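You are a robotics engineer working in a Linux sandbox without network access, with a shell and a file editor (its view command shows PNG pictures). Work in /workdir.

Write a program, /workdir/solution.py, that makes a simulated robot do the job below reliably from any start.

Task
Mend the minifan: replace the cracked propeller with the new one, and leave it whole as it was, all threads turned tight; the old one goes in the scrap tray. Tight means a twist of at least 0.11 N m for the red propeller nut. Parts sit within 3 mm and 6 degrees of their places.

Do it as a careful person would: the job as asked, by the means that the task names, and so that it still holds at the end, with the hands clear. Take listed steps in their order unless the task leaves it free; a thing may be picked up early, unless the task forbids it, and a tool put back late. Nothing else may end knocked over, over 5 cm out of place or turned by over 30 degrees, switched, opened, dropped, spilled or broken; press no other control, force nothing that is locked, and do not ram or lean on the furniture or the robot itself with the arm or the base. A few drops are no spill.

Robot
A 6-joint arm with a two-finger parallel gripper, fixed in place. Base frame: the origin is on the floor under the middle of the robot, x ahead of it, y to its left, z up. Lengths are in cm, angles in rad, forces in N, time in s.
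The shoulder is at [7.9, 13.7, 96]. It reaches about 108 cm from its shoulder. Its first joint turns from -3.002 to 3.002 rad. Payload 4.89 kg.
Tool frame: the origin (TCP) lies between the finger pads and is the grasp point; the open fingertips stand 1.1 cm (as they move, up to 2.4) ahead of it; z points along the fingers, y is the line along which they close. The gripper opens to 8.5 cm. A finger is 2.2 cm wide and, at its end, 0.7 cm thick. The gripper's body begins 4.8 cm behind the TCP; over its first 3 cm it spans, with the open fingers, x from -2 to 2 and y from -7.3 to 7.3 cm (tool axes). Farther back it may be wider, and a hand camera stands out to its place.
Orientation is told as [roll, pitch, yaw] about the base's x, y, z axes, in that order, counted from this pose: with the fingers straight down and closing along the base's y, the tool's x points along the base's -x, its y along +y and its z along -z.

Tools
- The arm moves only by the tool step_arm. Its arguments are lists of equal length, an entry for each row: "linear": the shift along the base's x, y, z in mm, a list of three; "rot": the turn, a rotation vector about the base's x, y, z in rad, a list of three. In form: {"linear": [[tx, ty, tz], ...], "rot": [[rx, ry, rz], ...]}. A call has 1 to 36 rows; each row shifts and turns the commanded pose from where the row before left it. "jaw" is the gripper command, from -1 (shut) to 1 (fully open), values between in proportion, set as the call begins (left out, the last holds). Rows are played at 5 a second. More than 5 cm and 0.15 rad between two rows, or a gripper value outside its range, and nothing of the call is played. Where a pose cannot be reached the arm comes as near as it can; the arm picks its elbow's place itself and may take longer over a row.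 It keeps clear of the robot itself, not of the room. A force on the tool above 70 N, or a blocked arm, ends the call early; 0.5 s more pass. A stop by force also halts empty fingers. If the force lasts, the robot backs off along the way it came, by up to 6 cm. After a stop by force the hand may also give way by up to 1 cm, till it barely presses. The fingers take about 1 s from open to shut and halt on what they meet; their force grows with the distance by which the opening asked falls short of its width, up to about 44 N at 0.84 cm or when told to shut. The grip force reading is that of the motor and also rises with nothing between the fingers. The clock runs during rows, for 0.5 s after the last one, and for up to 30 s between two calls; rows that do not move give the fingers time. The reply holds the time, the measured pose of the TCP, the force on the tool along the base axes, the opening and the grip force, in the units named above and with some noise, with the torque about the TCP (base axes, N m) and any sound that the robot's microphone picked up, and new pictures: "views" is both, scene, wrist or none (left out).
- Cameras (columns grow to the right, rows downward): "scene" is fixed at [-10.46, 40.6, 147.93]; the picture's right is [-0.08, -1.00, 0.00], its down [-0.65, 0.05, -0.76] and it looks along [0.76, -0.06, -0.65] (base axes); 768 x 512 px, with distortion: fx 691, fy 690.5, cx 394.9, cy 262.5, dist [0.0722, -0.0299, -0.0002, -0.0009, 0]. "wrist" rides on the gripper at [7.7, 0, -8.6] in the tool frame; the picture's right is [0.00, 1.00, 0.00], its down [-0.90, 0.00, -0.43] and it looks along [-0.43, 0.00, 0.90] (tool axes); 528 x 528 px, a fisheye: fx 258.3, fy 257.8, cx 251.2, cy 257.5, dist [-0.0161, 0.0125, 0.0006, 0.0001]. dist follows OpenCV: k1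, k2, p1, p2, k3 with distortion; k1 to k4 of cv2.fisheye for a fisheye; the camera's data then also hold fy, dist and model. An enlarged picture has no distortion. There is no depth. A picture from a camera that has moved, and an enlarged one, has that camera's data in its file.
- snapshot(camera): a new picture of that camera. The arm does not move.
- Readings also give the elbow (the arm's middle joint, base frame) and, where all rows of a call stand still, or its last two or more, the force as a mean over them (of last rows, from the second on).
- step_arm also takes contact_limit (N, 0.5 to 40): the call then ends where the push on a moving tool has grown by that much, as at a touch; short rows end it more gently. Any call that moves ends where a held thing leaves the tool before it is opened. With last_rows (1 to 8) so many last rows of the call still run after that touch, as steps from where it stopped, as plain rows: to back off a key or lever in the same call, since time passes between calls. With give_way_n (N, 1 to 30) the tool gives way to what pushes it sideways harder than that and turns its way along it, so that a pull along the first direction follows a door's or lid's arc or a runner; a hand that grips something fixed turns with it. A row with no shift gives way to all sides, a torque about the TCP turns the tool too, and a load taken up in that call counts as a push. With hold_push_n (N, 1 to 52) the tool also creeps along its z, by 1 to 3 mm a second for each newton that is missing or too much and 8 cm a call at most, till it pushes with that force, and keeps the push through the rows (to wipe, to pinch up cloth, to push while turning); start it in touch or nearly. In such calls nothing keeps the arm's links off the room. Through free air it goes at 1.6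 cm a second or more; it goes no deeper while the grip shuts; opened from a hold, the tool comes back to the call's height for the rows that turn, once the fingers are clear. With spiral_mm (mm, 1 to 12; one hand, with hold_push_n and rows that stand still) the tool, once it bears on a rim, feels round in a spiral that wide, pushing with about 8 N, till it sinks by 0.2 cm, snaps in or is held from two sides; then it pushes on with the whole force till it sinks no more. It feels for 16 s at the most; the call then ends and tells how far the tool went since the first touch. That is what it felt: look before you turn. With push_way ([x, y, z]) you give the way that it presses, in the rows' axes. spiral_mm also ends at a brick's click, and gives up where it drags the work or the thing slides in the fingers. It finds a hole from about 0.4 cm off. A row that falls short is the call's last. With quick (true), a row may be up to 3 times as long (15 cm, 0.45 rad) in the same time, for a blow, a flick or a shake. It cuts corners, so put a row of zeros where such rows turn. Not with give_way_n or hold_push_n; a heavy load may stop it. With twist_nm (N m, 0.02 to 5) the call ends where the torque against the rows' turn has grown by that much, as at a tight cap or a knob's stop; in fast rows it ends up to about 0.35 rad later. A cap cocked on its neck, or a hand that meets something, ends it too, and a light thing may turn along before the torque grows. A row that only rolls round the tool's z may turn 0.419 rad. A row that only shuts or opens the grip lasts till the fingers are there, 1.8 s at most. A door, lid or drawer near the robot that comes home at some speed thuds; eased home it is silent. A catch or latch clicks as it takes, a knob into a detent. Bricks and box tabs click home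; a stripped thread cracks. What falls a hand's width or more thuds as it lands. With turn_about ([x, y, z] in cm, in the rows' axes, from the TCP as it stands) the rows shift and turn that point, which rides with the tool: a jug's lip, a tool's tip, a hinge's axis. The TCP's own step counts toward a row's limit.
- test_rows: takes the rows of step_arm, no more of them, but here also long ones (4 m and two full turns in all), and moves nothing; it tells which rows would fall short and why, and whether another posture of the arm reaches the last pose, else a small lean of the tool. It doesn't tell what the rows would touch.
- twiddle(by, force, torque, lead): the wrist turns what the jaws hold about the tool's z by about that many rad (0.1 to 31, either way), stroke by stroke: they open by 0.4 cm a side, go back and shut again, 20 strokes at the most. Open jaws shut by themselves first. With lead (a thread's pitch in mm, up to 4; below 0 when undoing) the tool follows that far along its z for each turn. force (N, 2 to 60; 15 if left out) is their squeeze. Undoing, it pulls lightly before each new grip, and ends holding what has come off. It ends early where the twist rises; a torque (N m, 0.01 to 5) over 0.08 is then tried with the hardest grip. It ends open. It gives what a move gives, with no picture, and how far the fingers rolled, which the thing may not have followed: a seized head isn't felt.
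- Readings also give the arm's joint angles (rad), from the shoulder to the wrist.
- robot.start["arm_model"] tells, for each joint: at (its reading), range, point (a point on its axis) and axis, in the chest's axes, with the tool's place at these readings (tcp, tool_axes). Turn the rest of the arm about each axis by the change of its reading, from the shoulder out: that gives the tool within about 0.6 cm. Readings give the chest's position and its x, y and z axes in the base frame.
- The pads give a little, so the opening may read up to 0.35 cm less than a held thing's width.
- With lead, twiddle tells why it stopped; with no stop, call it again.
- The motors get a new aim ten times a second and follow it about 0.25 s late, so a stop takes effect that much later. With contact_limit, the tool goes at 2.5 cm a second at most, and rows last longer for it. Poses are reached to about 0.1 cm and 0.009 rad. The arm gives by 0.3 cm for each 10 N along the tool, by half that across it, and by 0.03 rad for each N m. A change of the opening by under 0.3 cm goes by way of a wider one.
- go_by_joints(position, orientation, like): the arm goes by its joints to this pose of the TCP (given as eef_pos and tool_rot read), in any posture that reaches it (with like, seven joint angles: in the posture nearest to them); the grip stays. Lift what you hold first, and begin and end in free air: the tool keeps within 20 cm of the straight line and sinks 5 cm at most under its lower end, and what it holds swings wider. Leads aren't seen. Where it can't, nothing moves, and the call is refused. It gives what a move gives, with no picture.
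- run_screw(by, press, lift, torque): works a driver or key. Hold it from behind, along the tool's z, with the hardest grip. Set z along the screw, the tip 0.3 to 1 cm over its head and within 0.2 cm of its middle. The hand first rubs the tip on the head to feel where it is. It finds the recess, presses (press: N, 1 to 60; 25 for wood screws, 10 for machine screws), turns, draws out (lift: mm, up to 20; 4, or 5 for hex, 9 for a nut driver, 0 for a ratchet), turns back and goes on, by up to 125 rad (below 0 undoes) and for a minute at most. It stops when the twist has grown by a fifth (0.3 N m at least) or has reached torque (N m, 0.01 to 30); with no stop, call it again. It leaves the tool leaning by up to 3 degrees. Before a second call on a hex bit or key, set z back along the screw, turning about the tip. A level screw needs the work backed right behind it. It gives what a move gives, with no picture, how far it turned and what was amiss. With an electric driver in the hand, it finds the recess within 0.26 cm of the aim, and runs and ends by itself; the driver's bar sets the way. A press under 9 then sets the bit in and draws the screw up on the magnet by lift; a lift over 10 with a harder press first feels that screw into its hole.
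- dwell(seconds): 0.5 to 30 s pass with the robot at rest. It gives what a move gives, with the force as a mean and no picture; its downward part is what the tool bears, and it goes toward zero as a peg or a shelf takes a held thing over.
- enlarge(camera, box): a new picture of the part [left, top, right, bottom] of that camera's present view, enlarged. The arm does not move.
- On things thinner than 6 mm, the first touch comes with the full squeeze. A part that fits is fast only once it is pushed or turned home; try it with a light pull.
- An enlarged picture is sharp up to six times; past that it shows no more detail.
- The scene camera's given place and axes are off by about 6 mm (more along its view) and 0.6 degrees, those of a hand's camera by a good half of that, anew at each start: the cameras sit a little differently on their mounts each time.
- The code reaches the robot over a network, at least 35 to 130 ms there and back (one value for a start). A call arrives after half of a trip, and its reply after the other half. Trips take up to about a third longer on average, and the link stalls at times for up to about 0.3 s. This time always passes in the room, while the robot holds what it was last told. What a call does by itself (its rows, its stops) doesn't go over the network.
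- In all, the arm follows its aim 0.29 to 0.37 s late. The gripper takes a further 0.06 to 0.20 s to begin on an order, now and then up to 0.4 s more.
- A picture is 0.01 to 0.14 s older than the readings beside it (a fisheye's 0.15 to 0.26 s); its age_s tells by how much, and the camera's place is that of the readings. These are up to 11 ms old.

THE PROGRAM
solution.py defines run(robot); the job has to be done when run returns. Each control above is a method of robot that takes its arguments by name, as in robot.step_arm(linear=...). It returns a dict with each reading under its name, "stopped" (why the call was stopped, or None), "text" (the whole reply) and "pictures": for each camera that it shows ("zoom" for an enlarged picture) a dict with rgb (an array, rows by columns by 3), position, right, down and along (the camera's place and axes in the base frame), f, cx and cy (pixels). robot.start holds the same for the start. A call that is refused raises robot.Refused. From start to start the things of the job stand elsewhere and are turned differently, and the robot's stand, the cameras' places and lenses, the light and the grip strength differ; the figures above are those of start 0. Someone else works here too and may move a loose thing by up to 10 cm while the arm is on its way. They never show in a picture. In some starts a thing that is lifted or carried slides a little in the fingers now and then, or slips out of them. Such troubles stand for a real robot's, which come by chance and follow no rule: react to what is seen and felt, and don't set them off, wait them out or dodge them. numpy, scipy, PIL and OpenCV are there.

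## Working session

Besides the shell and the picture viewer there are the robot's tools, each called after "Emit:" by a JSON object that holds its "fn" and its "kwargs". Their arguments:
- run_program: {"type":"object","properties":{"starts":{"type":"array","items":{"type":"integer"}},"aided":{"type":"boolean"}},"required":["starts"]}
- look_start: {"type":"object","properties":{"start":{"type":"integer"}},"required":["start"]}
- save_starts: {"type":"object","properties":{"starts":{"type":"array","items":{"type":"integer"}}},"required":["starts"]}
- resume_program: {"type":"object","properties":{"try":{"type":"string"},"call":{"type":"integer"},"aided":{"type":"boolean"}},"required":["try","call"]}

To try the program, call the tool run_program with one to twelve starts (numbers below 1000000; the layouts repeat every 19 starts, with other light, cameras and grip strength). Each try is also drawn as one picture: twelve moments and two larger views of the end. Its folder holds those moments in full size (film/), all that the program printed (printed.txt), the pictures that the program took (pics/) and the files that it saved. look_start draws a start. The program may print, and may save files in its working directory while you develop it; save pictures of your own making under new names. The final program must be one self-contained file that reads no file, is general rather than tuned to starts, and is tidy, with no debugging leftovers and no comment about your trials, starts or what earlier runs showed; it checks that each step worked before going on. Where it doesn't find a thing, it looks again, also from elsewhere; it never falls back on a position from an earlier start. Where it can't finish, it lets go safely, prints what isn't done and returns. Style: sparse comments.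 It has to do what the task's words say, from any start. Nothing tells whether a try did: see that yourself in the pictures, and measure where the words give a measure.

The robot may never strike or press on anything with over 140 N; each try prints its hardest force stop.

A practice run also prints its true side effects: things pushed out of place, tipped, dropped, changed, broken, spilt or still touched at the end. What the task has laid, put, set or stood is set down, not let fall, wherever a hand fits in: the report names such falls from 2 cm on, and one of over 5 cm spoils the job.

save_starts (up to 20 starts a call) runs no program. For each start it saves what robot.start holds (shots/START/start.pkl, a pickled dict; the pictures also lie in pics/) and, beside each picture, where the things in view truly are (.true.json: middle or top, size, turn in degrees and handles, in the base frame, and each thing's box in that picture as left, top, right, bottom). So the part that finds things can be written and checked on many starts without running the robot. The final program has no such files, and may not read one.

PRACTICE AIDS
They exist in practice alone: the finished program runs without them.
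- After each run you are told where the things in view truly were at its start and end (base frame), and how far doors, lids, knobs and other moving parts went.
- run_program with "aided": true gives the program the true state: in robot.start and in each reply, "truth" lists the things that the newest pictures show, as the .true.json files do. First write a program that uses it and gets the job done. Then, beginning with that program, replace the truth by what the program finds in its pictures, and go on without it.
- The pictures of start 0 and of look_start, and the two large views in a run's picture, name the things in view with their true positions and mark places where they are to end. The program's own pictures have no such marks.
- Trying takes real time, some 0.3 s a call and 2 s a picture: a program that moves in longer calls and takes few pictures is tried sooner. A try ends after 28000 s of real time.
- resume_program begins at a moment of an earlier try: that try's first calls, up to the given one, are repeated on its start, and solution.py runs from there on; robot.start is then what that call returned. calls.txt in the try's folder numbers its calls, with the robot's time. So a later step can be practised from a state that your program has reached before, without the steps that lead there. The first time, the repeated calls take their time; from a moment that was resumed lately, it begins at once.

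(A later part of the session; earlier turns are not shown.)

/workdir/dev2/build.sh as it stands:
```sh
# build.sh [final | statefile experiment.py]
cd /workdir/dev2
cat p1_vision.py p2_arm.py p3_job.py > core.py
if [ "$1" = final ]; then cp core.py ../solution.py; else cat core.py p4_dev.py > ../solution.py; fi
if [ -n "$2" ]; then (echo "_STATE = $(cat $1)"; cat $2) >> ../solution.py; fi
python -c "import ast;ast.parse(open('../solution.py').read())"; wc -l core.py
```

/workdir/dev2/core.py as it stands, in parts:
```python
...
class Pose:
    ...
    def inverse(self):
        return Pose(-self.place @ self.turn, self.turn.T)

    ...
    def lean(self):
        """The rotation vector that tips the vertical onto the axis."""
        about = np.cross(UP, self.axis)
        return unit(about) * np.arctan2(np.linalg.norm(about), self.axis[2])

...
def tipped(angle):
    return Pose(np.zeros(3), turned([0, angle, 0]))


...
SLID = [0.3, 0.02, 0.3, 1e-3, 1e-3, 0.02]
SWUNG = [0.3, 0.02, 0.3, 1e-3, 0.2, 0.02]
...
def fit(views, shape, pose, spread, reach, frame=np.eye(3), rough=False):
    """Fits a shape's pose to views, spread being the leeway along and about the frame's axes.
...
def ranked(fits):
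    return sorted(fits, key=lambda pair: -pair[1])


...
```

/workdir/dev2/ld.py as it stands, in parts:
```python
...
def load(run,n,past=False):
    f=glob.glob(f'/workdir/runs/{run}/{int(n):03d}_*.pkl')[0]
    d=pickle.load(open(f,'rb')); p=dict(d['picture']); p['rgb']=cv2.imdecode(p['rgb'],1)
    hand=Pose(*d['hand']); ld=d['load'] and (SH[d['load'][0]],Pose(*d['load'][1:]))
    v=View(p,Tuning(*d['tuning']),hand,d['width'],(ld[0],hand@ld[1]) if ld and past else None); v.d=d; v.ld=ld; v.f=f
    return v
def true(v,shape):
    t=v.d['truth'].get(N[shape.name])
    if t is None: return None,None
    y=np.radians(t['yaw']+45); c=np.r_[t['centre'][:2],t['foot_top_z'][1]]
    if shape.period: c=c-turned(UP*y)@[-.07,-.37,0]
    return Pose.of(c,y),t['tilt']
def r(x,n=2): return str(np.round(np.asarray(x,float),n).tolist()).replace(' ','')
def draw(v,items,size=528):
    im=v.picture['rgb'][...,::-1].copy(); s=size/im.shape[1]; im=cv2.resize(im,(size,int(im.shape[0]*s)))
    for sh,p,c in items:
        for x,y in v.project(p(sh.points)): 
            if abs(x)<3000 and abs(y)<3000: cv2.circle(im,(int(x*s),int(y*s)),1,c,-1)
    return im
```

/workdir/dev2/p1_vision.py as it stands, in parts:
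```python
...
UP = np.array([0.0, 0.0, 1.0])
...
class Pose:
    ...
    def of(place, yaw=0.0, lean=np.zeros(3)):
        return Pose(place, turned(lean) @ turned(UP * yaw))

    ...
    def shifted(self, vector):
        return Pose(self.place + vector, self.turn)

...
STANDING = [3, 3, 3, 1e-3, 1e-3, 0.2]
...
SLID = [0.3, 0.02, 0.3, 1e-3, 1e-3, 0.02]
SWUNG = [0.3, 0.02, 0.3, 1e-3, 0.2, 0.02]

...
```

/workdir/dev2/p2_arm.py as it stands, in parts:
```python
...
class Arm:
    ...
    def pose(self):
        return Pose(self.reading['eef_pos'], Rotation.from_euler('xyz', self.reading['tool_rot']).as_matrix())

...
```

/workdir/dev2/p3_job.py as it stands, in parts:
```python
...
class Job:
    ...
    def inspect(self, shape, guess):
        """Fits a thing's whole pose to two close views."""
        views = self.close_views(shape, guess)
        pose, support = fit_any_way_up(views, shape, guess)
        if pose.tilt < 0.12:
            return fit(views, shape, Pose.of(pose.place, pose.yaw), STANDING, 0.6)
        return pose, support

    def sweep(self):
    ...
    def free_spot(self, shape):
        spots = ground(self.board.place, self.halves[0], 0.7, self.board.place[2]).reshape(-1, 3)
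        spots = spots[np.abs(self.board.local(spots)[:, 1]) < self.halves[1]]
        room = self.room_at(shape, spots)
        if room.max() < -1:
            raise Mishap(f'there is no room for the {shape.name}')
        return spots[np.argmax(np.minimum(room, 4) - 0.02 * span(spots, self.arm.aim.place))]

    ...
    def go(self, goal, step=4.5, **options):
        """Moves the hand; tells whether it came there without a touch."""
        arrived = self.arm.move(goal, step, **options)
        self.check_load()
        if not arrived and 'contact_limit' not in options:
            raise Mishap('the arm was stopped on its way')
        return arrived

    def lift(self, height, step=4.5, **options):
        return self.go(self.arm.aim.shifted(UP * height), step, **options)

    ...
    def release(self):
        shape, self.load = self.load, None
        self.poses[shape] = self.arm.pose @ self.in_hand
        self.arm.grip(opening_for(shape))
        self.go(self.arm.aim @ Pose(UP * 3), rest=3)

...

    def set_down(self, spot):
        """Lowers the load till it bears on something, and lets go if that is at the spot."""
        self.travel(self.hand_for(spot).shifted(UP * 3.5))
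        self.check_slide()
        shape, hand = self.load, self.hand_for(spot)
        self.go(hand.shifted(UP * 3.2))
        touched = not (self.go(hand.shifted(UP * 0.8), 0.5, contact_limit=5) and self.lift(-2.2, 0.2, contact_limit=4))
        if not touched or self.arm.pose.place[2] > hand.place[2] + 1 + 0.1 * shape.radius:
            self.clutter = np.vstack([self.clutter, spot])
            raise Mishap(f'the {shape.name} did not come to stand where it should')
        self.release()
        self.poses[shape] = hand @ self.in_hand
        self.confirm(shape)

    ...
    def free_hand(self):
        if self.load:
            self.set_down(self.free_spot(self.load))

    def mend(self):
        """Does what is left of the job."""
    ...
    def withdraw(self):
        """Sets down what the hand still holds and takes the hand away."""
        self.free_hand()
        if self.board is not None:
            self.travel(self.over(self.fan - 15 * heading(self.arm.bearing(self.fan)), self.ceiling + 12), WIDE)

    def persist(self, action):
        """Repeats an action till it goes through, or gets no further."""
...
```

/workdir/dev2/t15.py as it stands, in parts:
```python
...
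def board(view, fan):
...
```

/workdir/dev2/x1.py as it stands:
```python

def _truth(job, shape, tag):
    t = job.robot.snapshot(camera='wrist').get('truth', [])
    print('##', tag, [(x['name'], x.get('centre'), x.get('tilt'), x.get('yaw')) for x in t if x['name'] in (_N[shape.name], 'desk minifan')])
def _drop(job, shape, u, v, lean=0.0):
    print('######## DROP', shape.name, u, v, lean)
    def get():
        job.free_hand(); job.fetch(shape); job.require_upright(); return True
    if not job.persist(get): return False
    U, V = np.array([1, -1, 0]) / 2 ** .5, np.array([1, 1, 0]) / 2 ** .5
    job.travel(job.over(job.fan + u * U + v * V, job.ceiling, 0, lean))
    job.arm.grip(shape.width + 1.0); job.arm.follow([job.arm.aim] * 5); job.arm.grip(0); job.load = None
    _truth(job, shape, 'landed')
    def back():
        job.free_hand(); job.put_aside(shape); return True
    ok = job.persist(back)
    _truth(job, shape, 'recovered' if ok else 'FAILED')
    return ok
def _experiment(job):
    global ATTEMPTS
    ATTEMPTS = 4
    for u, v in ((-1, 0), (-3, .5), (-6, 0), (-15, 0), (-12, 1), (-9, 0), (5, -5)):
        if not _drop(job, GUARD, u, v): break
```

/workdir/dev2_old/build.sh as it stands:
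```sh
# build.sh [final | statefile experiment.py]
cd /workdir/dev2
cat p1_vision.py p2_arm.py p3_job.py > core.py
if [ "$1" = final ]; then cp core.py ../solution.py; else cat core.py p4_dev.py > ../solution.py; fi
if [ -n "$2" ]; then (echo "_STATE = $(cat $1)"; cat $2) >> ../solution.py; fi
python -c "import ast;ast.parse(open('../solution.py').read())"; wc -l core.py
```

```bash
cd /workdir/dev2 && sh build.sh && cat > u7.py <<'E'
from ld import *
import sys
fs=[]
for run in ('011_start3','011_start10','012_start4','013_start5','014_start5'):
  fs+=[(run,f) for f in sorted(glob.glob(f'/workdir/runs/{run}/*load_as_seen*.pkl')+glob.glob(f'/workdir/runs/{run}/*check_slide*.pkl'))]
ims=[]
for run,f in fs:
    v=load(run,f.split('/')[-1][:3]); sh,ih=v.ld; t,tilt=true(v,sh); hand=v.hand; known=hand@ih
    swings=[hand @ Pose(ih.place) @ tipped(a) @ Pose(np.zeros(3), ih.turn) for a in (0,-.3,.3,-.6,.6)]
    slid,q=fit([v],sh,known,SLID,.8,hand.turn)
    out=''
    for SW in (SWUNG,[0.3,0.1,0.3,0.1,0.2,0.02]):
        res=[fit([v],sh,s,SW,.8,hand.turn) for s in swings]
        out+=' | '+' '.join('%.2f@%s'%(b,r(np.degrees((hand.inverse()@sw).lean[:2]),0)) for sw,b in ranked(res)[:2])
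    print(run,f.split('/')[-1][:3],sh.name[:5],'q %.2f'%q,out,tilt)
    if run=='014_start5': ims.append(draw(v,[(sh,ranked(res)[0][0],(0,0,255))]))
cv2.imwrite('/tmp/m1.png',np.vstack([np.hstack(ims[:2]),np.hstack(ims[2:4])]))
E
python u7.py
```

```text
1154 core.py
011_start3 010 guard q 0.89  | 0.96@[-0.0,-2.0] 0.95@[-0.0,-2.0] | 0.96@[-0.0,-2.0] 0.96@[-0.0,-2.0] 0
011_start3 011 guard q 0.90  | 0.95@[-0.0,-2.0] 0.95@[-0.0,-2.0] | 0.96@[-0.0,-2.0] 0.95@[-0.0,-2.0] 0
011_start3 011 guard q 0.90  | 0.95@[-0.0,-2.0] 0.95@[-0.0,-2.0] | 0.96@[-0.0,-2.0] 0.95@[-0.0,-2.0] 0
011_start3 014 nut q 0.88  | 0.90@[-0.0,4.0] 0.88@[-0.0,1.0] | 0.90@[0.0,4.0] 0.90@[0.0,7.0] 0
011_start3 015 nut q 0.91  | 0.93@[-0.0,-4.0] 0.91@[0.0,1.0] | 0.93@[1.0,4.0] 0.91@[1.0,1.0] 0
011_start3 016 nut q 0.91  | 0.95@[0.0,8.0] 0.93@[0.0,-2.0] | 0.96@[1.0,2.0] 0.95@[2.0,5.0] 0
011_start3 016 nut q 0.91  | 0.95@[0.0,8.0] 0.93@[0.0,-2.0] | 0.96@[1.0,2.0] 0.95@[2.0,5.0] 0
011_start3 021 crack q 0.96  | 0.96@[0.0,1.0] 0.96@[0.0,0.0] | 0.96@[1.0,1.0] 0.96@[1.0,0.0] 0
011_start3 023 crack q 0.86  | 0.88@[0.0,-1.0] 0.86@[0.0,0.0] | 0.89@[-0.0,1.0] 0.89@[-0.0,0.0] 0
011_start3 023 crack q 0.86  | 0.88@[0.0,-1.0] 0.86@[0.0,0.0] | 0.89@[-0.0,1.0] 0.89@[-0.0,0.0] 0
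011_start3 033 new p q 0.99  | 0.99@[0.0,-1.0] 0.99@[-0.0,-0.0] | 0.99@[0.0,-1.0] 0.99@[0.0,-0.0] 0
011_start3 035 new p q 0.88  | 0.88@[0.0,2.0] 0.88@[0.0,-1.0] | 0.88@[0.0,2.0] 0.88@[0.0,-1.0] 0
011_start3 035 new p q 0.88  | 0.88@[0.0,2.0] 0.88@[0.0,-1.0] | 0.88@[0.0,2.0] 0.88@[0.0,-1.0] 0
011_start3 040 nut q 0.85  | 0.84@[0.0,8.0] 0.83@[-0.0,1.0] | 0.89@[2.0,-0.0] 0.88@[1.0,4.0] 1
011_start3 042 nut q 0.92  | 0.96@[-0.0,-4.0] 0.93@[-0.0,7.0] | 0.97@[0.0,-0.0] 0.95@[1.0,-5.0] 1
011_start3 042 nut q 0.92  | 0.96@[-0.0,-4.0] 0.93@[-0.0,7.0] | 0.97@[0.0,-0.0] 0.95@[1.0,-5.0] 1
011_start3 044 nut q 0.92  | 0.97@[0.0,7.0] 0.95@[0.0,4.0] | 0.97@[0.0,4.0] 0.97@[0.0,7.0] 0
011_start3 049 guard q 0.82  | 0.91@[0.0,-2.0] 0.77@[0.0,10.0] | 0.91@[-0.0,-2.0] 0.78@[-0.0,10.0] 0
011_start3 051 guard q 0.88  | 0.97@[0.0,-2.0] 0.97@[0.0,-2.0] | 0.97@[-0.0,-2.0] 0.97@[-0.0,-2.0] 0
011_start3 051 guard q 0.88  | 0.97@[0.0,-2.0] 0.97@[0.0,-2.0] | 0.97@[-0.0,-2.0] 0.97@[-0.0,-2.0] 0
011_start10 010 guard q 0.91  | 0.96@[-0.0,-2.0] 0.96@[-0.0,-2.0] | 0.96@[-0.0,-2.0] 0.96@[-0.0,-2.0] 0
011_start10 011 guard q 0.92  | 0.96@[-0.0,-1.0] 0.95@[-0.0,-1.0] | 0.94@[-0.0,-1.0] 0.94@[-0.0,-1.0] 0
011_start10 011 guard q 0.92  | 0.96@[-0.0,-1.0] 0.95@[-0.0,-1.0] | 0.94@[-0.0,-1.0] 0.94@[-0.0,-1.0] 0
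011_start10 014 nut q 0.92  | 0.95@[0.0,-5.0] 0.92@[1.0,8.0] | 0.95@[1.0,4.0] 0.93@[1.0,7.0] 0
011_start10 015 nut q 0.90  | 0.92@[-0.0,4.0] 0.90@[-0.0,1.0] | 0.90@[-1.0,5.0] 0.88@[-1.0,1.0] 0
011_start10 016 nut q 0.90  | 0.92@[0.0,6.0] 0.90@[0.0,10.0] | 0.93@[0.0,-7.0] 0.89@[-0.0,10.0] 0
011_start10 016 nut q 0.90  | 0.92@[0.0,6.0] 0.90@[0.0,10.0] | 0.93@[0.0,-7.0] 0.89@[-0.0,10.0] 0
011_start10 021 crack q 0.94  | 0.96@[0.0,-2.0] 0.94@[-0.0,1.0] | 0.94@[0.0,1.0] 0.94@[-0.0,1.0] 0
011_start10 023 crack q 0.86  | 0.87@[-0.0,-1.0] 0.87@[-0.0,-1.0] | 0.89@[-1.0,0.0] 0.87@[-1.0,1.0] 0
011_start10 023 crack q 0.86  | 0.87@[-0.0,-1.0] 0.87@[-0.0,-1.0] | 0.89@[-1.0,0.0] 0.87@[-1.0,1.0] 0
011_start10 027 new p q 0.97  | 0.97@[-0.0,0.0] 0.97@[-0.0,0.0] | 0.97@[0.0,0.0] 0.97@[0.0,0.0] 0
011_start10 029 new p q 0.76  | 0.78@[0.0,1.0] 0.69@[-0.0,-3.0] | 0.79@[1.0,0.0] 0.79@[0.0,3.0] 0
011_start10 029 new p q 0.76  | 0.78@[0.0,1.0] 0.69@[-0.0,-3.0] | 0.79@[1.0,0.0] 0.79@[0.0,3.0] 0
011_start10 034 nut q 0.80  | 0.82@[0.0,1.0] 0.82@[0.0,5.0] | 0.83@[-1.0,-4.0] 0.82@[-0.0,1.0] 0
011_start10 036 nut q 0.88  | 0.92@[0.0,-1.0] 0.91@[0.0,-6.0] | 0.92@[-0.0,3.0] 0.92@[0.0,-1.0] 0
011_start10 036 nut q 0.88  | 0.92@[0.0,-1.0] 0.91@[0.0,-6.0] | 0.92@[-0.0,3.0] 0.92@[0.0,-1.0] 0
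011_start10 038 nut q 0.89  | 0.89@[-0.0,1.0] 0.89@[-0.0,5.0] | 0.88@[1.0,4.0] 0.88@[1.0,7.0] 0
011_start10 043 guard q 0.86  | 0.92@[-0.0,-2.0] 0.92@[-0.0,-2.0] | 0.91@[-0.0,-2.0] 0.91@[-0.0,-1.0] 0
012_start4 010 guard q 0.88  | 0.99@[0.0,-2.0] 0.99@[0.0,-2.0] | 0.99@[0.0,-2.0] 0.99@[0.0,-2.0] 0
012_start4 011 guard q 0.90  | 0.99@[0.0,-2.0] 0.95@[-0.0,-1.0] | 0.98@[-0.0,-2.0] 0.95@[-0.0,-1.0] 0
012_start4 011 guard q 0.90  | 0.99@[0.0,-2.0] 0.95@[-0.0,-1.0] | 0.98@[-0.0,-2.0] 0.95@[-0.0,-1.0] 0
012_start4 014 nut q 0.88  | 0.90@[0.0,-3.0] 0.88@[0.0,9.0] | 0.88@[-1.0,2.0] 0.88@[-1.0,-3.0] 0
012_start4 015 nut q 0.97  | 0.97@[-0.0,5.0] 0.97@[-0.0,8.0] | 0.97@[1.0,5.0] 0.97@[0.0,-3.0] 0
012_start4 016 nut q 0.93  | 0.95@[0.0,4.0] 0.93@[-0.0,7.0] | 0.93@[0.0,8.0] 0.93@[0.0,-0.0] 0
012_start4 016 nut q 0.93  | 0.95@[0.0,4.0] 0.93@[-0.0,7.0] | 0.93@[0.0,8.0] 0.93@[0.0,-0.0] 0
012_start4 021 crack q 0.81  | 0.83@[-0.0,2.0] 0.81@[-0.0,-0.0] | 0.96@[-1.0,1.0] 0.96@[-1.0,1.0] 1
012_start4 023 crack q 0.93  | 0.91@[-1.0,3.0] 0.90@[-0.0,1.0] | 0.93@[-1.0,2.0] 0.93@[-1.0,2.0] 2
012_start4 023 crack q 0.93  | 0.91@[-1.0,3.0] 0.90@[-0.0,1.0] | 0.93@[-1.0,2.0] 0.93@[-1.0,2.0] 2
012_start4 033 new p q 0.46  | 0.49@[-1.0,-7.0] 0.48@[-0.0,-4.0] | 0.48@[-1.0,-4.0] 0.48@[-0.0,-9.0] 0
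012_start4 035 new p q 0.70  | 0.95@[-1.0,-12.0] 0.94@[-0.0,-10.0] | 0.95@[-1.0,-12.0] 0.94@[-1.0,-11.0] 12
012_start4 035 new p q 0.70  | 0.95@[-1.0,-12.0] 0.94@[-0.0,-10.0] | 0.95@[-1.0,-12.0] 0.94@[-1.0,-11.0] 12
012_start4 037 new p q 0.76  | 0.94@[-0.0,-9.0] 0.94@[-0.0,-10.0] | 0.94@[-0.0,-9.0] 0.94@[-1.0,-10.0] 9
012_start4 037 new p q 0.76  | 0.94@[-0.0,-9.0] 0.94@[-0.0,-10.0] | 0.94@[-0.0,-9.0] 0.94@[-1.0,-10.0] 9
012_start4 039 new p q 0.77  | 0.95@[-0.0,-8.0] 0.95@[-0.0,-9.0] | 0.95@[-0.0,-8.0] 0.95@[-0.0,-9.0] 8
012_start4 039 new p q 0.77  | 0.95@[-0.0,-8.0] 0.95@[-0.0,-9.0] | 0.95@[-0.0,-8.0] 0.95@[-0.0,-9.0] 8
012_start4 044 nut q 0.88  | 0.88@[-0.0,7.0] 0.88@[-0.0,1.0] | 0.88@[-0.0,7.0] 0.88@[-0.0,1.0] 0
012_start4 046 nut q 0.97  | 0.98@[-0.0,4.0] 0.97@[-0.0,1.0] | 0.97@[1.0,7.0] 0.97@[0.0,1.0] 0
012_start4 046 nut q 0.97  | 0.98@[-0.0,4.0] 0.97@[-0.0,1.0] | 0.97@[1.0,7.0] 0.97@[0.0,1.0] 0
012_start4 048 nut q 0.93  | 0.93@[-0.0,3.0] 0.93@[-0.0,-1.0] | 0.94@[1.0,9.0] 0.93@[-1.0,3.0] 0
012_start4 054 nut q 0.90  | 0.92@[0.0,-4.0] 0.91@[-0.0,7.0] | 0.91@[0.0,6.0] 0.91@[-0.0,3.0] 0
012_start4 059 guard q 0.83  | 0.95@[-0.0,-2.0] 0.78@[-0.0,10.0] | 0.95@[-0.0,-2.0] 0.93@[-0.0,-1.0] 0
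012_start4 061 guard q 0.90  | 1.00@[-0.0,-2.0] 1.00@[-0.0,-2.0] | 1.00@[-0.0,-2.0] 1.00@[-0.0,-2.0] 0
012_start4 061 guard q 0.90  | 1.00@[-0.0,-2.0] 1.00@[-0.0,-2.0] | 1.00@[-0.0,-2.0] 1.00@[-0.0,-2.0] 0
013_start5 010 guard q 0.93  | 0.95@[-0.0,-1.0] 0.94@[-0.0,-1.0] | 0.94@[0.0,-1.0] 0.93@[-0.0,-1.0] 0
013_start5 013 nut q 0.86  | 0.90@[-0.0,5.0] 0.90@[-0.0,8.0] | 0.96@[-2.0,1.0] 0.96@[-2.0,4.0] 0
013_start5 019 crack q 0.87  | 0.86@[-0.0,2.0] 0.84@[-0.0,4.0] | 0.93@[-0.0,1.0] 0.93@[-0.0,-0.0] 0
013_start5 024 new p q 0.68  | 0.71@[-0.0,5.0] 0.69@[-0.0,1.0] | 0.71@[-1.0,5.0] 0.70@[-1.0,2.0] 0
013_start5 030 nut q 0.93  | 0.93@[0.0,0.0] 0.93@[0.0,-4.0] | 0.95@[1.0,1.0] 0.93@[2.0,-4.0] 0
013_start5 043 guard q 0.85  | 0.90@[0.0,-2.0] 0.90@[-0.0,-1.0] | 0.89@[-0.0,-2.0] 0.89@[-0.0,-1.0] 0
014_start5 007 guard q 0.52  | 0.68@[0.0,-26.0] 0.66@[0.0,-26.0] | 0.99@[-5.0,-0.0] 0.98@[-6.0,-0.0] 6
014_start5 008 guard q 0.79  | 0.80@[0.0,-27.0] 0.79@[0.0,-27.0] | 1.00@[-5.0,-4.0] 1.00@[-5.0,-4.0] 24
014_start5 009 guard q 0.68  | 0.75@[0.0,-28.0] 0.74@[0.0,-28.0] | 1.00@[-4.0,-7.0] 1.00@[-4.0,-7.0] 20
014_start5 010 guard q 0.64  | 0.68@[0.0,-28.0] 0.68@[0.0,-28.0] | 0.97@[-4.0,-7.0] 0.97@[-4.0,-7.0] 19
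```

View /tmp/m1.png

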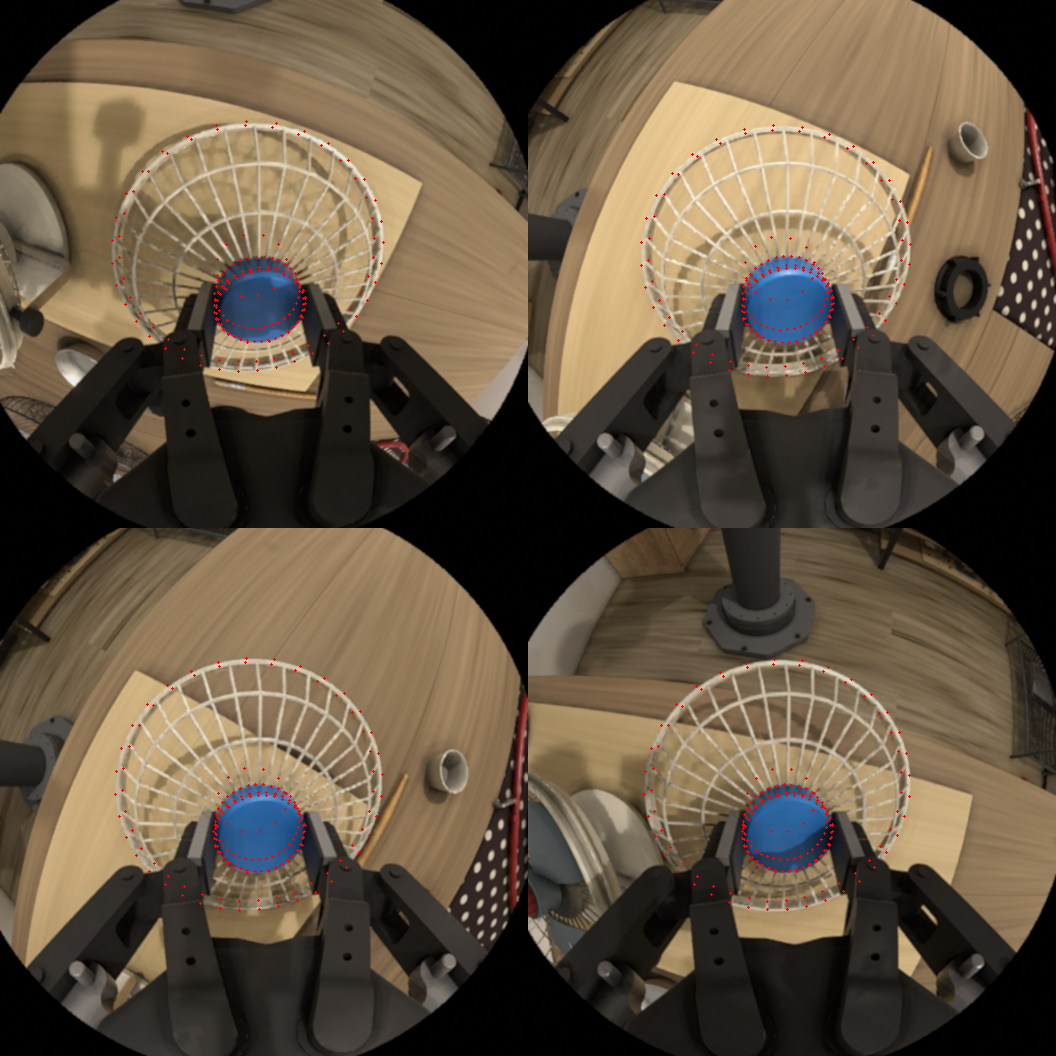

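```bash
cd /workdir/dev2 && python - <<'E'
import re
s=open('p1_vision.py').read()
s=s.replace("SWUNG = [0.3, 0.02, 0.3, 1e-3, 0.2, 0.02]","SWUNG = [0.3, 0.1, 0.3, 0.1, 0.2, 0.02]")
open('p1_vision.py','w').write(s)
s=open('p3_job.py').read()
s=s.replace("""        if pose.tilt < 0.12:
            return fit(views, shape, Pose.of(pose.place, pose.yaw), STANDING, 0.6)
        return pose, support
""","""        level, level_support = fit(views, shape, Pose.of(pose.place, pose.yaw), STANDING, 0.6)
        return (level, level_support) if pose.tilt < 0.2 and level_support > support - 0.08 else (pose, support)
""")
s=s.replace('''    def set_down(self, spot):
        """Lowers the load till it bears on something, and lets go if that is at the spot."""
''','''    def set_down(self, spot, anyhow=False):
        """Lowers the load till it bears on something, and lets go unless that is in the way."""
''')
s=s.replace("""        touched = not (self.go(hand.shifted(UP * 0.8), 0.5, contact_limit=5) and self.lift(-2.2, 0.2, contact_limit=4))
        if not touched or self.arm.pose.place[2] > hand.place[2] + 1 + 0.1 * shape.radius:
""","""        touched = not (self.go(hand.shifted(UP * 0.8), 0.5, contact_limit=5) and self.lift(-3, 0.2, contact_limit=4))
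        if not touched or not anyhow and self.arm.pose.place[2] > hand.place[2] + 1 + 0.1 * shape.radius:
""")
s=s.replace("""            self.set_down(self.free_spot(self.load))

    def mend""","""            self.set_down(self.free_spot(self.load), anyhow=True)

    def mend""")
s=s.replace('''        """Sets down what the hand still holds and takes the hand away."""
        self.free_hand()
''','''        """Sets down what the hand still holds, at worst right below, and takes the hand away."""
        self.persist(self.free_hand)
        if self.load:
            self.lift(self.board.place[2] - self.arm.aim.place[2], 0.4, contact_limit=4)
            self.release()
''')
open('p3_job.py','w').write(s)
E
sh build.sh ../runs/013_start5/state_18_uncover_old.txt x1.py
```

```text
1156 core.py
```

Emit:
{"fn": "resume_program", "kwargs": {"try": "013_start5", "call": 18, "aided": true}}

```text
start 5: the program ran to its end; ended at 581 s after 299 calls; force stops 0; side effects: none; picture: runs/015_start5/film.png
truly, at the start (base frame, cm): new propeller middle [60.5, 42.0, 74.1], turned 142.0 degrees; red propeller nut middle [51.3, 64.0, 84.1], turned -45.0 degrees; small wire guard middle [51.3, 64.0, 85.0], turned -45.0 degrees; cracked propeller middle [51.2, 63.6, 81.9], turned -45.0 degrees; scrap tray top [77.4, 35.0, 73.3], turned -45.0 degrees
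truly, at the end (base frame, cm): new propeller middle [60.5, 42.0, 74.1], turned 142.0 degrees; red propeller nut middle [51.3, 64.0, 84.1], turned -45.0 degrees; small wire guard middle [31.5, 76.3, 75.1], turned 154.0 degrees; cracked propeller middle [51.2, 63.6, 81.9], turned -45.0 degrees; scrap tray top [77.4, 35.0, 73.3], turned -45.0 degrees; grease brush middle [37.8, 94.4, 72.4], turned -45.0 degrees; left table drawer middle [35.7, 79.2, 61.1], slid to 0.0 (shut 0.0, open 30.0); desk minifan middle [51.3, 64.0, 78.4], turned -45.0 degrees; spinner nut middle [51.6, 89.8, 73.3], turned -45.0 degrees; guard nut middle [46.7, 97.6, 72.8], turned -45.0 degrees; steel parts dish middle [57.3, 81.3, 73.3], turned -45.0 degrees; small oil cup middle [33.2, 103.9, 73.4], turned -45.0 degrees; repair board middle [54.8, 57.6, 72.4], turned -45.0 degrees
truly, parts that move: left table drawer slides from 0 (shut) to 300 (open) mm: 0 at the start, 0 to 0 on the way, 0 at the end; right table drawer slides from 0 (shut) to 300 (open) mm: 0 at the start, 0 to 0 on the way, 0 at the end; rim ring clip turns from 0 (shut) to 80 (open) degrees: 80 at the start, 80 to 80 on the way, 80 at the end
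<close_views n14  [51.47,53.31,93.56] y1.37 e[0.02,-0.04,0.0] F[0.2,0.5,-0.5] T-0.02 w8.53  
  PIC 63 close_views<inspect
    ANY inspect<search guard [51.48,53.37,82.42] from [51.5,53.3,82.6] axis [-0.03,-0.82,0.57] tilt 55.5 q 0.86 ERR [-0.02,-1.63,-9.98] truetilt 56
    fit inspect<search guard [51.55,54.09,82.39] moved [0.07,0.72,-0.03] tilt 0.0 q 0.38 ERR [0.05,-0.91,-10.01] truetilt 56
 549.6 travel<grasp n7 j [51.08,51.52,91.4] y1.63 e[-0.06,0.07,-0.06] F[0.0,0.5,-0.3] T0.01 w6.00  
 552.9 travel<grasp n5 cj [51.14,51.35,86.39] y1.63 e[0.0,-0.1,-0.08] F[0.9,-0.5,-0.8] T-0.02 w6.00  
  PIC 64 confirm<grasp
    fit confirm<grasp guard [51.53,53.32,82.42] moved [0.05,-0.05,-0.0] tilt 55.5 q 0.99 ERR [0.03,-1.68,-9.98] truetilt 56
 553.8 grasp<fetch n1  [51.28,51.71,85.64] y1.63 e[0.04,-0.09,-0.14] F[-0.2,0.0,0.1] T0.00 w6.00  
 555.5 grasp<fetch n5 c [51.38,52.92,83.82] y1.63 e[-0.02,0.03,-0.05] F[-0.2,0.3,0.2] T-0.01 w6.04  
 557.5 grasp<fetch n1 j [51.39,52.91,83.81] y1.63 e[-0.0,0.01,-0.06] F[-0.6,-0.6,0.3] T-0.02 w4.43  
 558.4 fetch<put_aside n1  [51.35,52.9,84.37] y1.63 e[-0.04,0.0,-0.09] F[0.0,0.3,-1.4] T0.02 w4.43  
 560.3 fetch<put_aside n6  [51.52,47.4,86.46] y1.63 e[0.02,0.09,0.01] F[-0.1,-0.4,-0.4] T0.00 w4.43  
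 561.7 fetch<put_aside n4  [51.59,47.36,96.67] y1.63 e[0.09,0.04,0.15] F[-0.1,0.8,-0.5] T-0.03 w4.43  
 566.0 travel<set_down n16  [31.63,75.03,96.48] y0.50 e[-0.06,-0.02,-0.04] F[-0.4,0.0,-1.4] T0.03 w4.43  
 573.1 travel<set_down n7 c [32.4,77.02,81.77] y0.50 e[0.1,0.17,-0.15] F[0.7,1.2,-1.2] T0.01 w4.43  
  PIC 65 check_slide<set_down
    SLIDE guard [-0.33,0.0,-1.42] tilt 26.0 was [-0.33,0.0,-1.42] true [-0.55,-0.03,-1.24] 1
 574.3 set_down<put_aside n1  [32.38,77.0,81.52] y0.50 e[0.08,0.15,-0.1] F[-0.3,-0.4,-1.1] T-0.01 w4.43  
 575.9 set_down<put_aside n5 c [32.27,76.9,79.14] y0.50 e[-0.03,0.05,-0.08] F[-0.9,-0.3,-0.8] T0.00 w4.43  
 577.9 set_down<put_aside n16 c [32.36,76.81,78.35] y0.49 e[0.06,-0.05,2.13] F[0.1,1.4,1.4] T0.04 w4.43 row 7: the force on the tool  
 579.2 release<set_down n1 j [32.35,76.81,78.36] y0.49 e[0.05,-0.05,0.01] F[0.0,-0.1,0.7] T-0.03 w6.09  
 580.6 release<set_down n4  [33.55,77.46,81.12] y0.50 e[0.07,-0.0,0.07] F[-0.8,-0.1,0.0] T0.01 w6.09  
  PIC 66 confirm<set_down
    fit confirm<set_down guard [31.53,76.28,77.3] moved [0.03,-0.14,0.0] tilt 0.1 q 1.00 ERR [0.03,-0.02,-0.0] truetilt 0
## recovered [('small wire guard', [31.5, 76.3, 75.1], 0, 154.0), ('desk minifan', [51.3, 64.0, 78.4], 0, -45.0)]
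```

```bash
cd /workdir && grep -E '^##|Trying|Traceback|Error|SLIDE|heard' runs/015_start5/printed.txt | cut -c1-190
```

```text
######## DROP guard -1 0 0.0
  37.8 fetch<get n3  [51.25,63.79,89.88] y0.78 e[-0.02,-0.11,0.07] F[0.0,0.0,-1.0] T0.02 w4.42  heard: pop
## landed [('small wire guard', [50.7, 64.9, 85.4], 6, -43.0), ('desk minifan', [51.3, 64.0, 78.4], 0, -45.0)]
    SLIDE guard [0.03,0.0,-1.1] tilt 0.3 was [0.03,0.0,-1.1] true [0.06,0.03,-0.91] 1
## recovered [('small wire guard', [31.6, 76.5, 75.1], 0, -27.0), ('desk minifan', [51.3, 64.0, 78.4], 0, -45.0)]
######## DROP guard -3 0.5 0.0
## landed [('small wire guard', [46.2, 74.1, 80.6], 47, -34.0), ('desk minifan', [51.3, 64.0, 78.4], 0, -45.0)]
    SLIDE guard [0.39,0.0,-1.33] tilt 17.1 was [0.39,0.0,-1.33] true [0.64,0.01,-0.64] 3
## recovered [('small wire guard', [35.1, 81.4, 75.1], 0, -78.0), ('desk minifan', [51.3, 64.0, 78.4], 0, -45.0)]
######## DROP guard -6 0 0.0
Trying again: the guard is not where it was.
## landed [('small wire guard', [42.6, 71.7, 80.5], 46, -125.0), ('desk minifan', [51.3, 64.0, 78.4], 0, -45.0)]
    SLIDE guard [-0.17,-0.0,-1.23] tilt 0.0 was [-0.04,0.0,-1.11] true [-0.1,-0.02,-0.93] 1
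## recovered [('small wire guard', [32.9, 78.6, 75.1], 0, -57.0), ('desk minifan', [51.3, 64.0, 78.4], 0, -45.0)]
######## DROP guard -15 0 0.0
## landed [('small wire guard', [40.2, 74.9, 80.0], 40, -67.0), ('desk minifan', [51.3, 64.0, 78.4], 0, -45.0)]
    SLIDE guard [0.02,0.0,-1.04] tilt 0.6 was [0.02,0.0,-1.04] true [0.13,-0.04,-0.61] 2
## recovered [('small wire guard', [32.9, 78.6, 75.1], 0, -57.0), ('desk minifan', [51.3, 64.0, 78.4], 0, -45.0)]
######## DROP guard -12 1 0.0
## landed [('small wire guard', [43.9, 72.6, 80.7], 49, -69.0), ('desk minifan', [51.3, 64.0, 78.4], 0, -45.0)]
    SLIDE guard [0.6,-0.0,-1.41] tilt 26.0 was [0.42,0.0,-1.48] true [0.86,-0.01,-1.21] 2
## recovered [('small wire guard', [35.0, 81.5, 75.1], 0, -122.0), ('desk minifan', [51.3, 64.0, 78.4], 0, -45.0)]
######## DROP guard -9 0 0.0
## landed [('small wire guard', [42.2, 72.5, 81.7], 75, -129.0), ('desk minifan', [51.3, 64.0, 78.4], 0, -45.0)]
Trying again: the arm was stopped on its way.
    SLIDE guard [0.03,0.0,-1.02] tilt 1.1 was [0.03,0.0,-1.02] true [0.0,-0.08,-0.43] 3
## recovered [('small wire guard', [32.9, 78.5, 75.1], 0, -122.0), ('desk minifan', [51.3, 64.0, 78.4], 0, -45.0)]
######## DROP guard 5 -5 0.0
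## landed [('small wire guard', [51.5, 55.0, 81.2], 56, -154.0), ('desk minifan', [51.3, 64.0, 78.4], 0, -45.0)]
    SLIDE guard [-0.33,0.0,-1.42] tilt 26.0 was [-0.33,0.0,-1.42] true [-0.55,-0.03,-1.24] 1
## recovered [('small wire guard', [31.5, 76.3, 75.1], 0, 154.0), ('desk minifan', [51.3, 64.0, 78.4], 0, -45.0)]
```

```bash
cd /workdir && grep -n -B12 -A14 'Trying again' runs/015_start5/printed.txt | cut -c1-210
```

```text
111- 189.3 set_down<put_aside n16 c [34.63,80.65,78.39] y1.07 e[0.0,-0.0,2.13] F[0.5,0.7,1.2] T-0.01 w4.41 row 7: the force on the tool  
112- 190.6 release<set_down n1 j [34.61,80.65,78.36] y1.07 e[-0.02,-0.0,-0.03] F[0.4,-0.5,0.3] T0.01 w5.98  
113- 192.0 release<set_down n4  [34.24,79.77,81.21] y1.07 e[0.04,-0.11,-0.04] F[-0.3,0.6,-1.1] T0.04 w5.98  
114-  PIC 21 confirm<set_down
115-    fit confirm<set_down guard [35.06,81.4,77.31] moved [0.08,0.07,-0.0] tilt 0.4 q 0.80 ERR [-0.04,-0.0,0.01] truetilt 0
116-## recovered [('small wire guard', [35.1, 81.4, 75.1], 0, -78.0), ('desk minifan', [51.3, 64.0, 78.4], 0, -45.0)]
117-######## DROP guard -6 0 0.0
118- 193.7 travel<grasp n3  [34.35,79.89,91.42] y1.07 e[0.14,0.04,0.13] F[-0.2,0.9,0.3] T0.00 w5.95  
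119- 195.2 travel<grasp n4 j [35.03,81.45,91.28] y1.07 e[-0.01,0.04,-0.01] F[-0.2,-0.4,0.5] T0.03 w6.02  
120- 200.4 travel<grasp n6 cj [34.97,81.42,81.22] y1.07 e[-0.07,0.01,-0.09] F[0.5,0.7,-0.2] T-0.01 w6.02  
121-  PIC 22 confirm<grasp
122-    fit confirm<grasp guard [35.04,81.7,77.31] moved [-0.03,0.31,-0.0] tilt 0.4 q 0.11 ERR [-1.86,7.0,0.01] truetilt 0
123:Trying again: the guard is not where it was.
124- 202.2 sweep<search n5  [34.97,81.27,99.9] y1.07 e[-0.06,-0.14,-0.09] F[-0.8,-0.3,0.2] T-0.01 w6.02  
125- 203.9 travel<sweep n5 j [35.1,73.07,100.04] y1.02 e[-0.11,-0.13,0.05] F[0.4,-0.3,-0.5] T0.03 w8.54  
126-  PIC 23 sweep<search
127- 206.0 travel<sweep n7 j [45.67,62.77,100.11] y0.82 e[0.08,0.07,0.12] F[0.4,-0.3,-0.2] T0.03 w8.54  
128-  PIC 24 sweep<search
129-    fit spot_on_board<search fan [51.25,63.89,83.99] moved [-0.13,0.07,0.0] tilt 0.0 q 0.85 ERR [-0.05,-0.11,-0.01] truetilt 0
130-    ANY search<pose_of guard [36.95,74.54,77.51] from [37.0,75.2,75.8] axis [0.0,-0.01,1.0] tilt 0.3 q 0.97 ERR [0.05,-0.16,0.21] truetilt 0
131-    ANY search<pose_of guard [55.43,42.51,74.07] from [55.7,44.1,75.8] axis [-0.38,0.29,-0.88] tilt 151.5 q 0.38 ERR [18.53,-32.19,-3.23] truetilt 0
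132-    ANY search<pose_of guard [36.96,74.53,77.54] from [37.0,73.5,80.3] axis [0.0,-0.0,1.0] tilt 0.3 q 0.97 ERR [0.06,-0.17,0.24] truetilt 0
133- 212.5 travel<close_views n7  [36.99,74.51,91.4] y0.30 e[0.03,-0.02,0.11] F[-0.3,-0.3,-0.1] T0.00 w8.54  
134-  PIC 25 close_views<inspect
135- 216.1 travel<close_views n14  [37.01,74.62,91.27] y1.71 e[0.05,0.09,-0.02] F[-0.6,1.0,0.4] T0.01 w8.54  
136-  PIC 26 close_views<inspect
137-    ANY inspect<search guard [36.94,74.72,77.25] from [37.0,74.5,77.5] axis [-0.0,-0.0,1.0] tilt 0.2 q 0.90 ERR [0.04,0.02,-0.05] truetilt 0
--
294-  PIC 51 confirm<grasp
295-    fit confirm<grasp guard [35.13,81.38,77.31] moved [0.01,-0.01,-0.0] tilt 0.5 q 0.90 ERR [0.13,-0.12,0.01] truetilt 0
296- 440.0 grasp<fetch n1  [35.08,81.39,80.55] y1.07 e[-0.07,0.02,0.04] F[0.9,0.5,0.7] T0.02 w5.99  
297- 441.7 grasp<fetch n5 c [35.2,81.37,78.3] y1.07 e[0.06,-0.01,-0.01] F[0.0,0.9,0.8] T-0.01 w5.99  
298- 443.9 grasp<fetch n1 j [35.16,81.42,78.36] y1.07 e[0.02,0.04,0.05] F[1.0,0.2,1.9] T-0.03 w4.39  
299- 445.5 fetch<get n5  [35.0,81.29,91.28] y1.07 e[-0.14,-0.09,-0.01] F[0.8,0.1,-0.8] T0.03 w4.39  
300- 447.6 travel n7  [44.86,70.15,91.08] y0.90 e[-0.08,-0.19,-0.21] F[1.1,-0.8,-1.2] T-0.01 w4.39  
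301- 448.8  n1 j [44.86,70.16,91.09] y0.90 e[-0.07,-0.16,-0.18] F[0.0,0.3,0.3] T0.03 w5.35  
302- 450.5  n5  [44.86,70.16,91.08] y0.90 e[-0.06,-0.14,-0.17] F[-0.1,0.2,0.4] T0.01 w5.35  
303- 452.1  n1 j [44.83,70.17,91.4] y0.90 e[-0.08,-0.12,0.17] F[-0.8,0.2,6.5] T-0.02 w1.47  
304-## landed [('small wire guard', [42.2, 72.5, 81.7], 75, -129.0), ('desk minifan', [51.3, 64.0, 78.4], 0, -45.0)]
305- 453.3 sweep<search n2  [44.93,70.09,95.66] y0.90 e[0.02,-0.2,-4.33] F[-0.2,-0.2,2.3] T-0.02 w0.00 row 2: the held thing left th 
306:Trying again: the arm was stopped on its way.
307- 454.1 sweep<search n1  [45.02,70.2,100.01] y0.90 e[0.09,0.11,0.02] F[1.1,-0.5,0.0] T-0.01 w0.00  
308- 455.8 travel<sweep n5 j [45.65,62.8,99.85] y0.83 e[0.06,0.1,-0.14] F[-0.3,-0.1,0.5] T-0.02 w8.51  
309-  PIC 52 sweep<search
310- 457.9 travel<sweep n7 j [35.17,73.35,99.92] y1.02 e[-0.04,0.15,-0.07] F[1.2,1.1,0.3] T0.01 w8.51  
311-  PIC 53 sweep<search
312-    fit spot_on_board<search fan [51.25,63.87,83.99] moved [-0.13,0.06,0.0] tilt 0.0 q 0.80 ERR [-0.05,-0.13,-0.01] truetilt 0
313-    ANY search<pose_of guard [55.27,42.49,74.14] from [55.7,44.1,75.8] axis [-0.38,0.29,-0.88] tilt 151.8 q 0.37 ERR [11.57,-28.51,-16.46] truetilt 64
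314-    ANY search<pose_of guard [42.27,71.93,82.71] from [43.7,72.2,80.3] axis [-0.71,0.53,0.46] tilt 62.3 q 0.66 ERR [-1.43,0.93,-7.89] truetilt 64
315-    ANY search<pose_of guard [63.78,45.0,74.93] from [62.7,44.8,75.8] axis [0.43,0.31,0.85] tilt 32.1 q 0.50 ERR [20.08,-26.0,-15.67] truetilt 64
316- 470.2 travel<close_views n9  [42.3,71.86,94.67] y0.24 e[0.03,-0.07,-0.04] F[0.4,-0.1,-0.6] T-0.02 w8.51  
317-  PIC 54 close_views<inspect
318- 473.7 travel<close_views n14  [42.3,71.89,94.58] y1.63 e[0.03,-0.04,-0.13] F[0.6,0.6,-0.3] T0.00 w8.51  
319-  PIC 55 close_views<inspect
320-    ANY inspect<search guard [42.24,72.03,82.6] from [42.3,71.9,82.7] axis [-0.71,0.51,0.49] tilt 60.6 q 0.72 ERR [-1.46,1.03,-8.0] truetilt 64
```

```bash
cd /workdir/dev2 && sh build.sh
```

```text
1156 core.py
```

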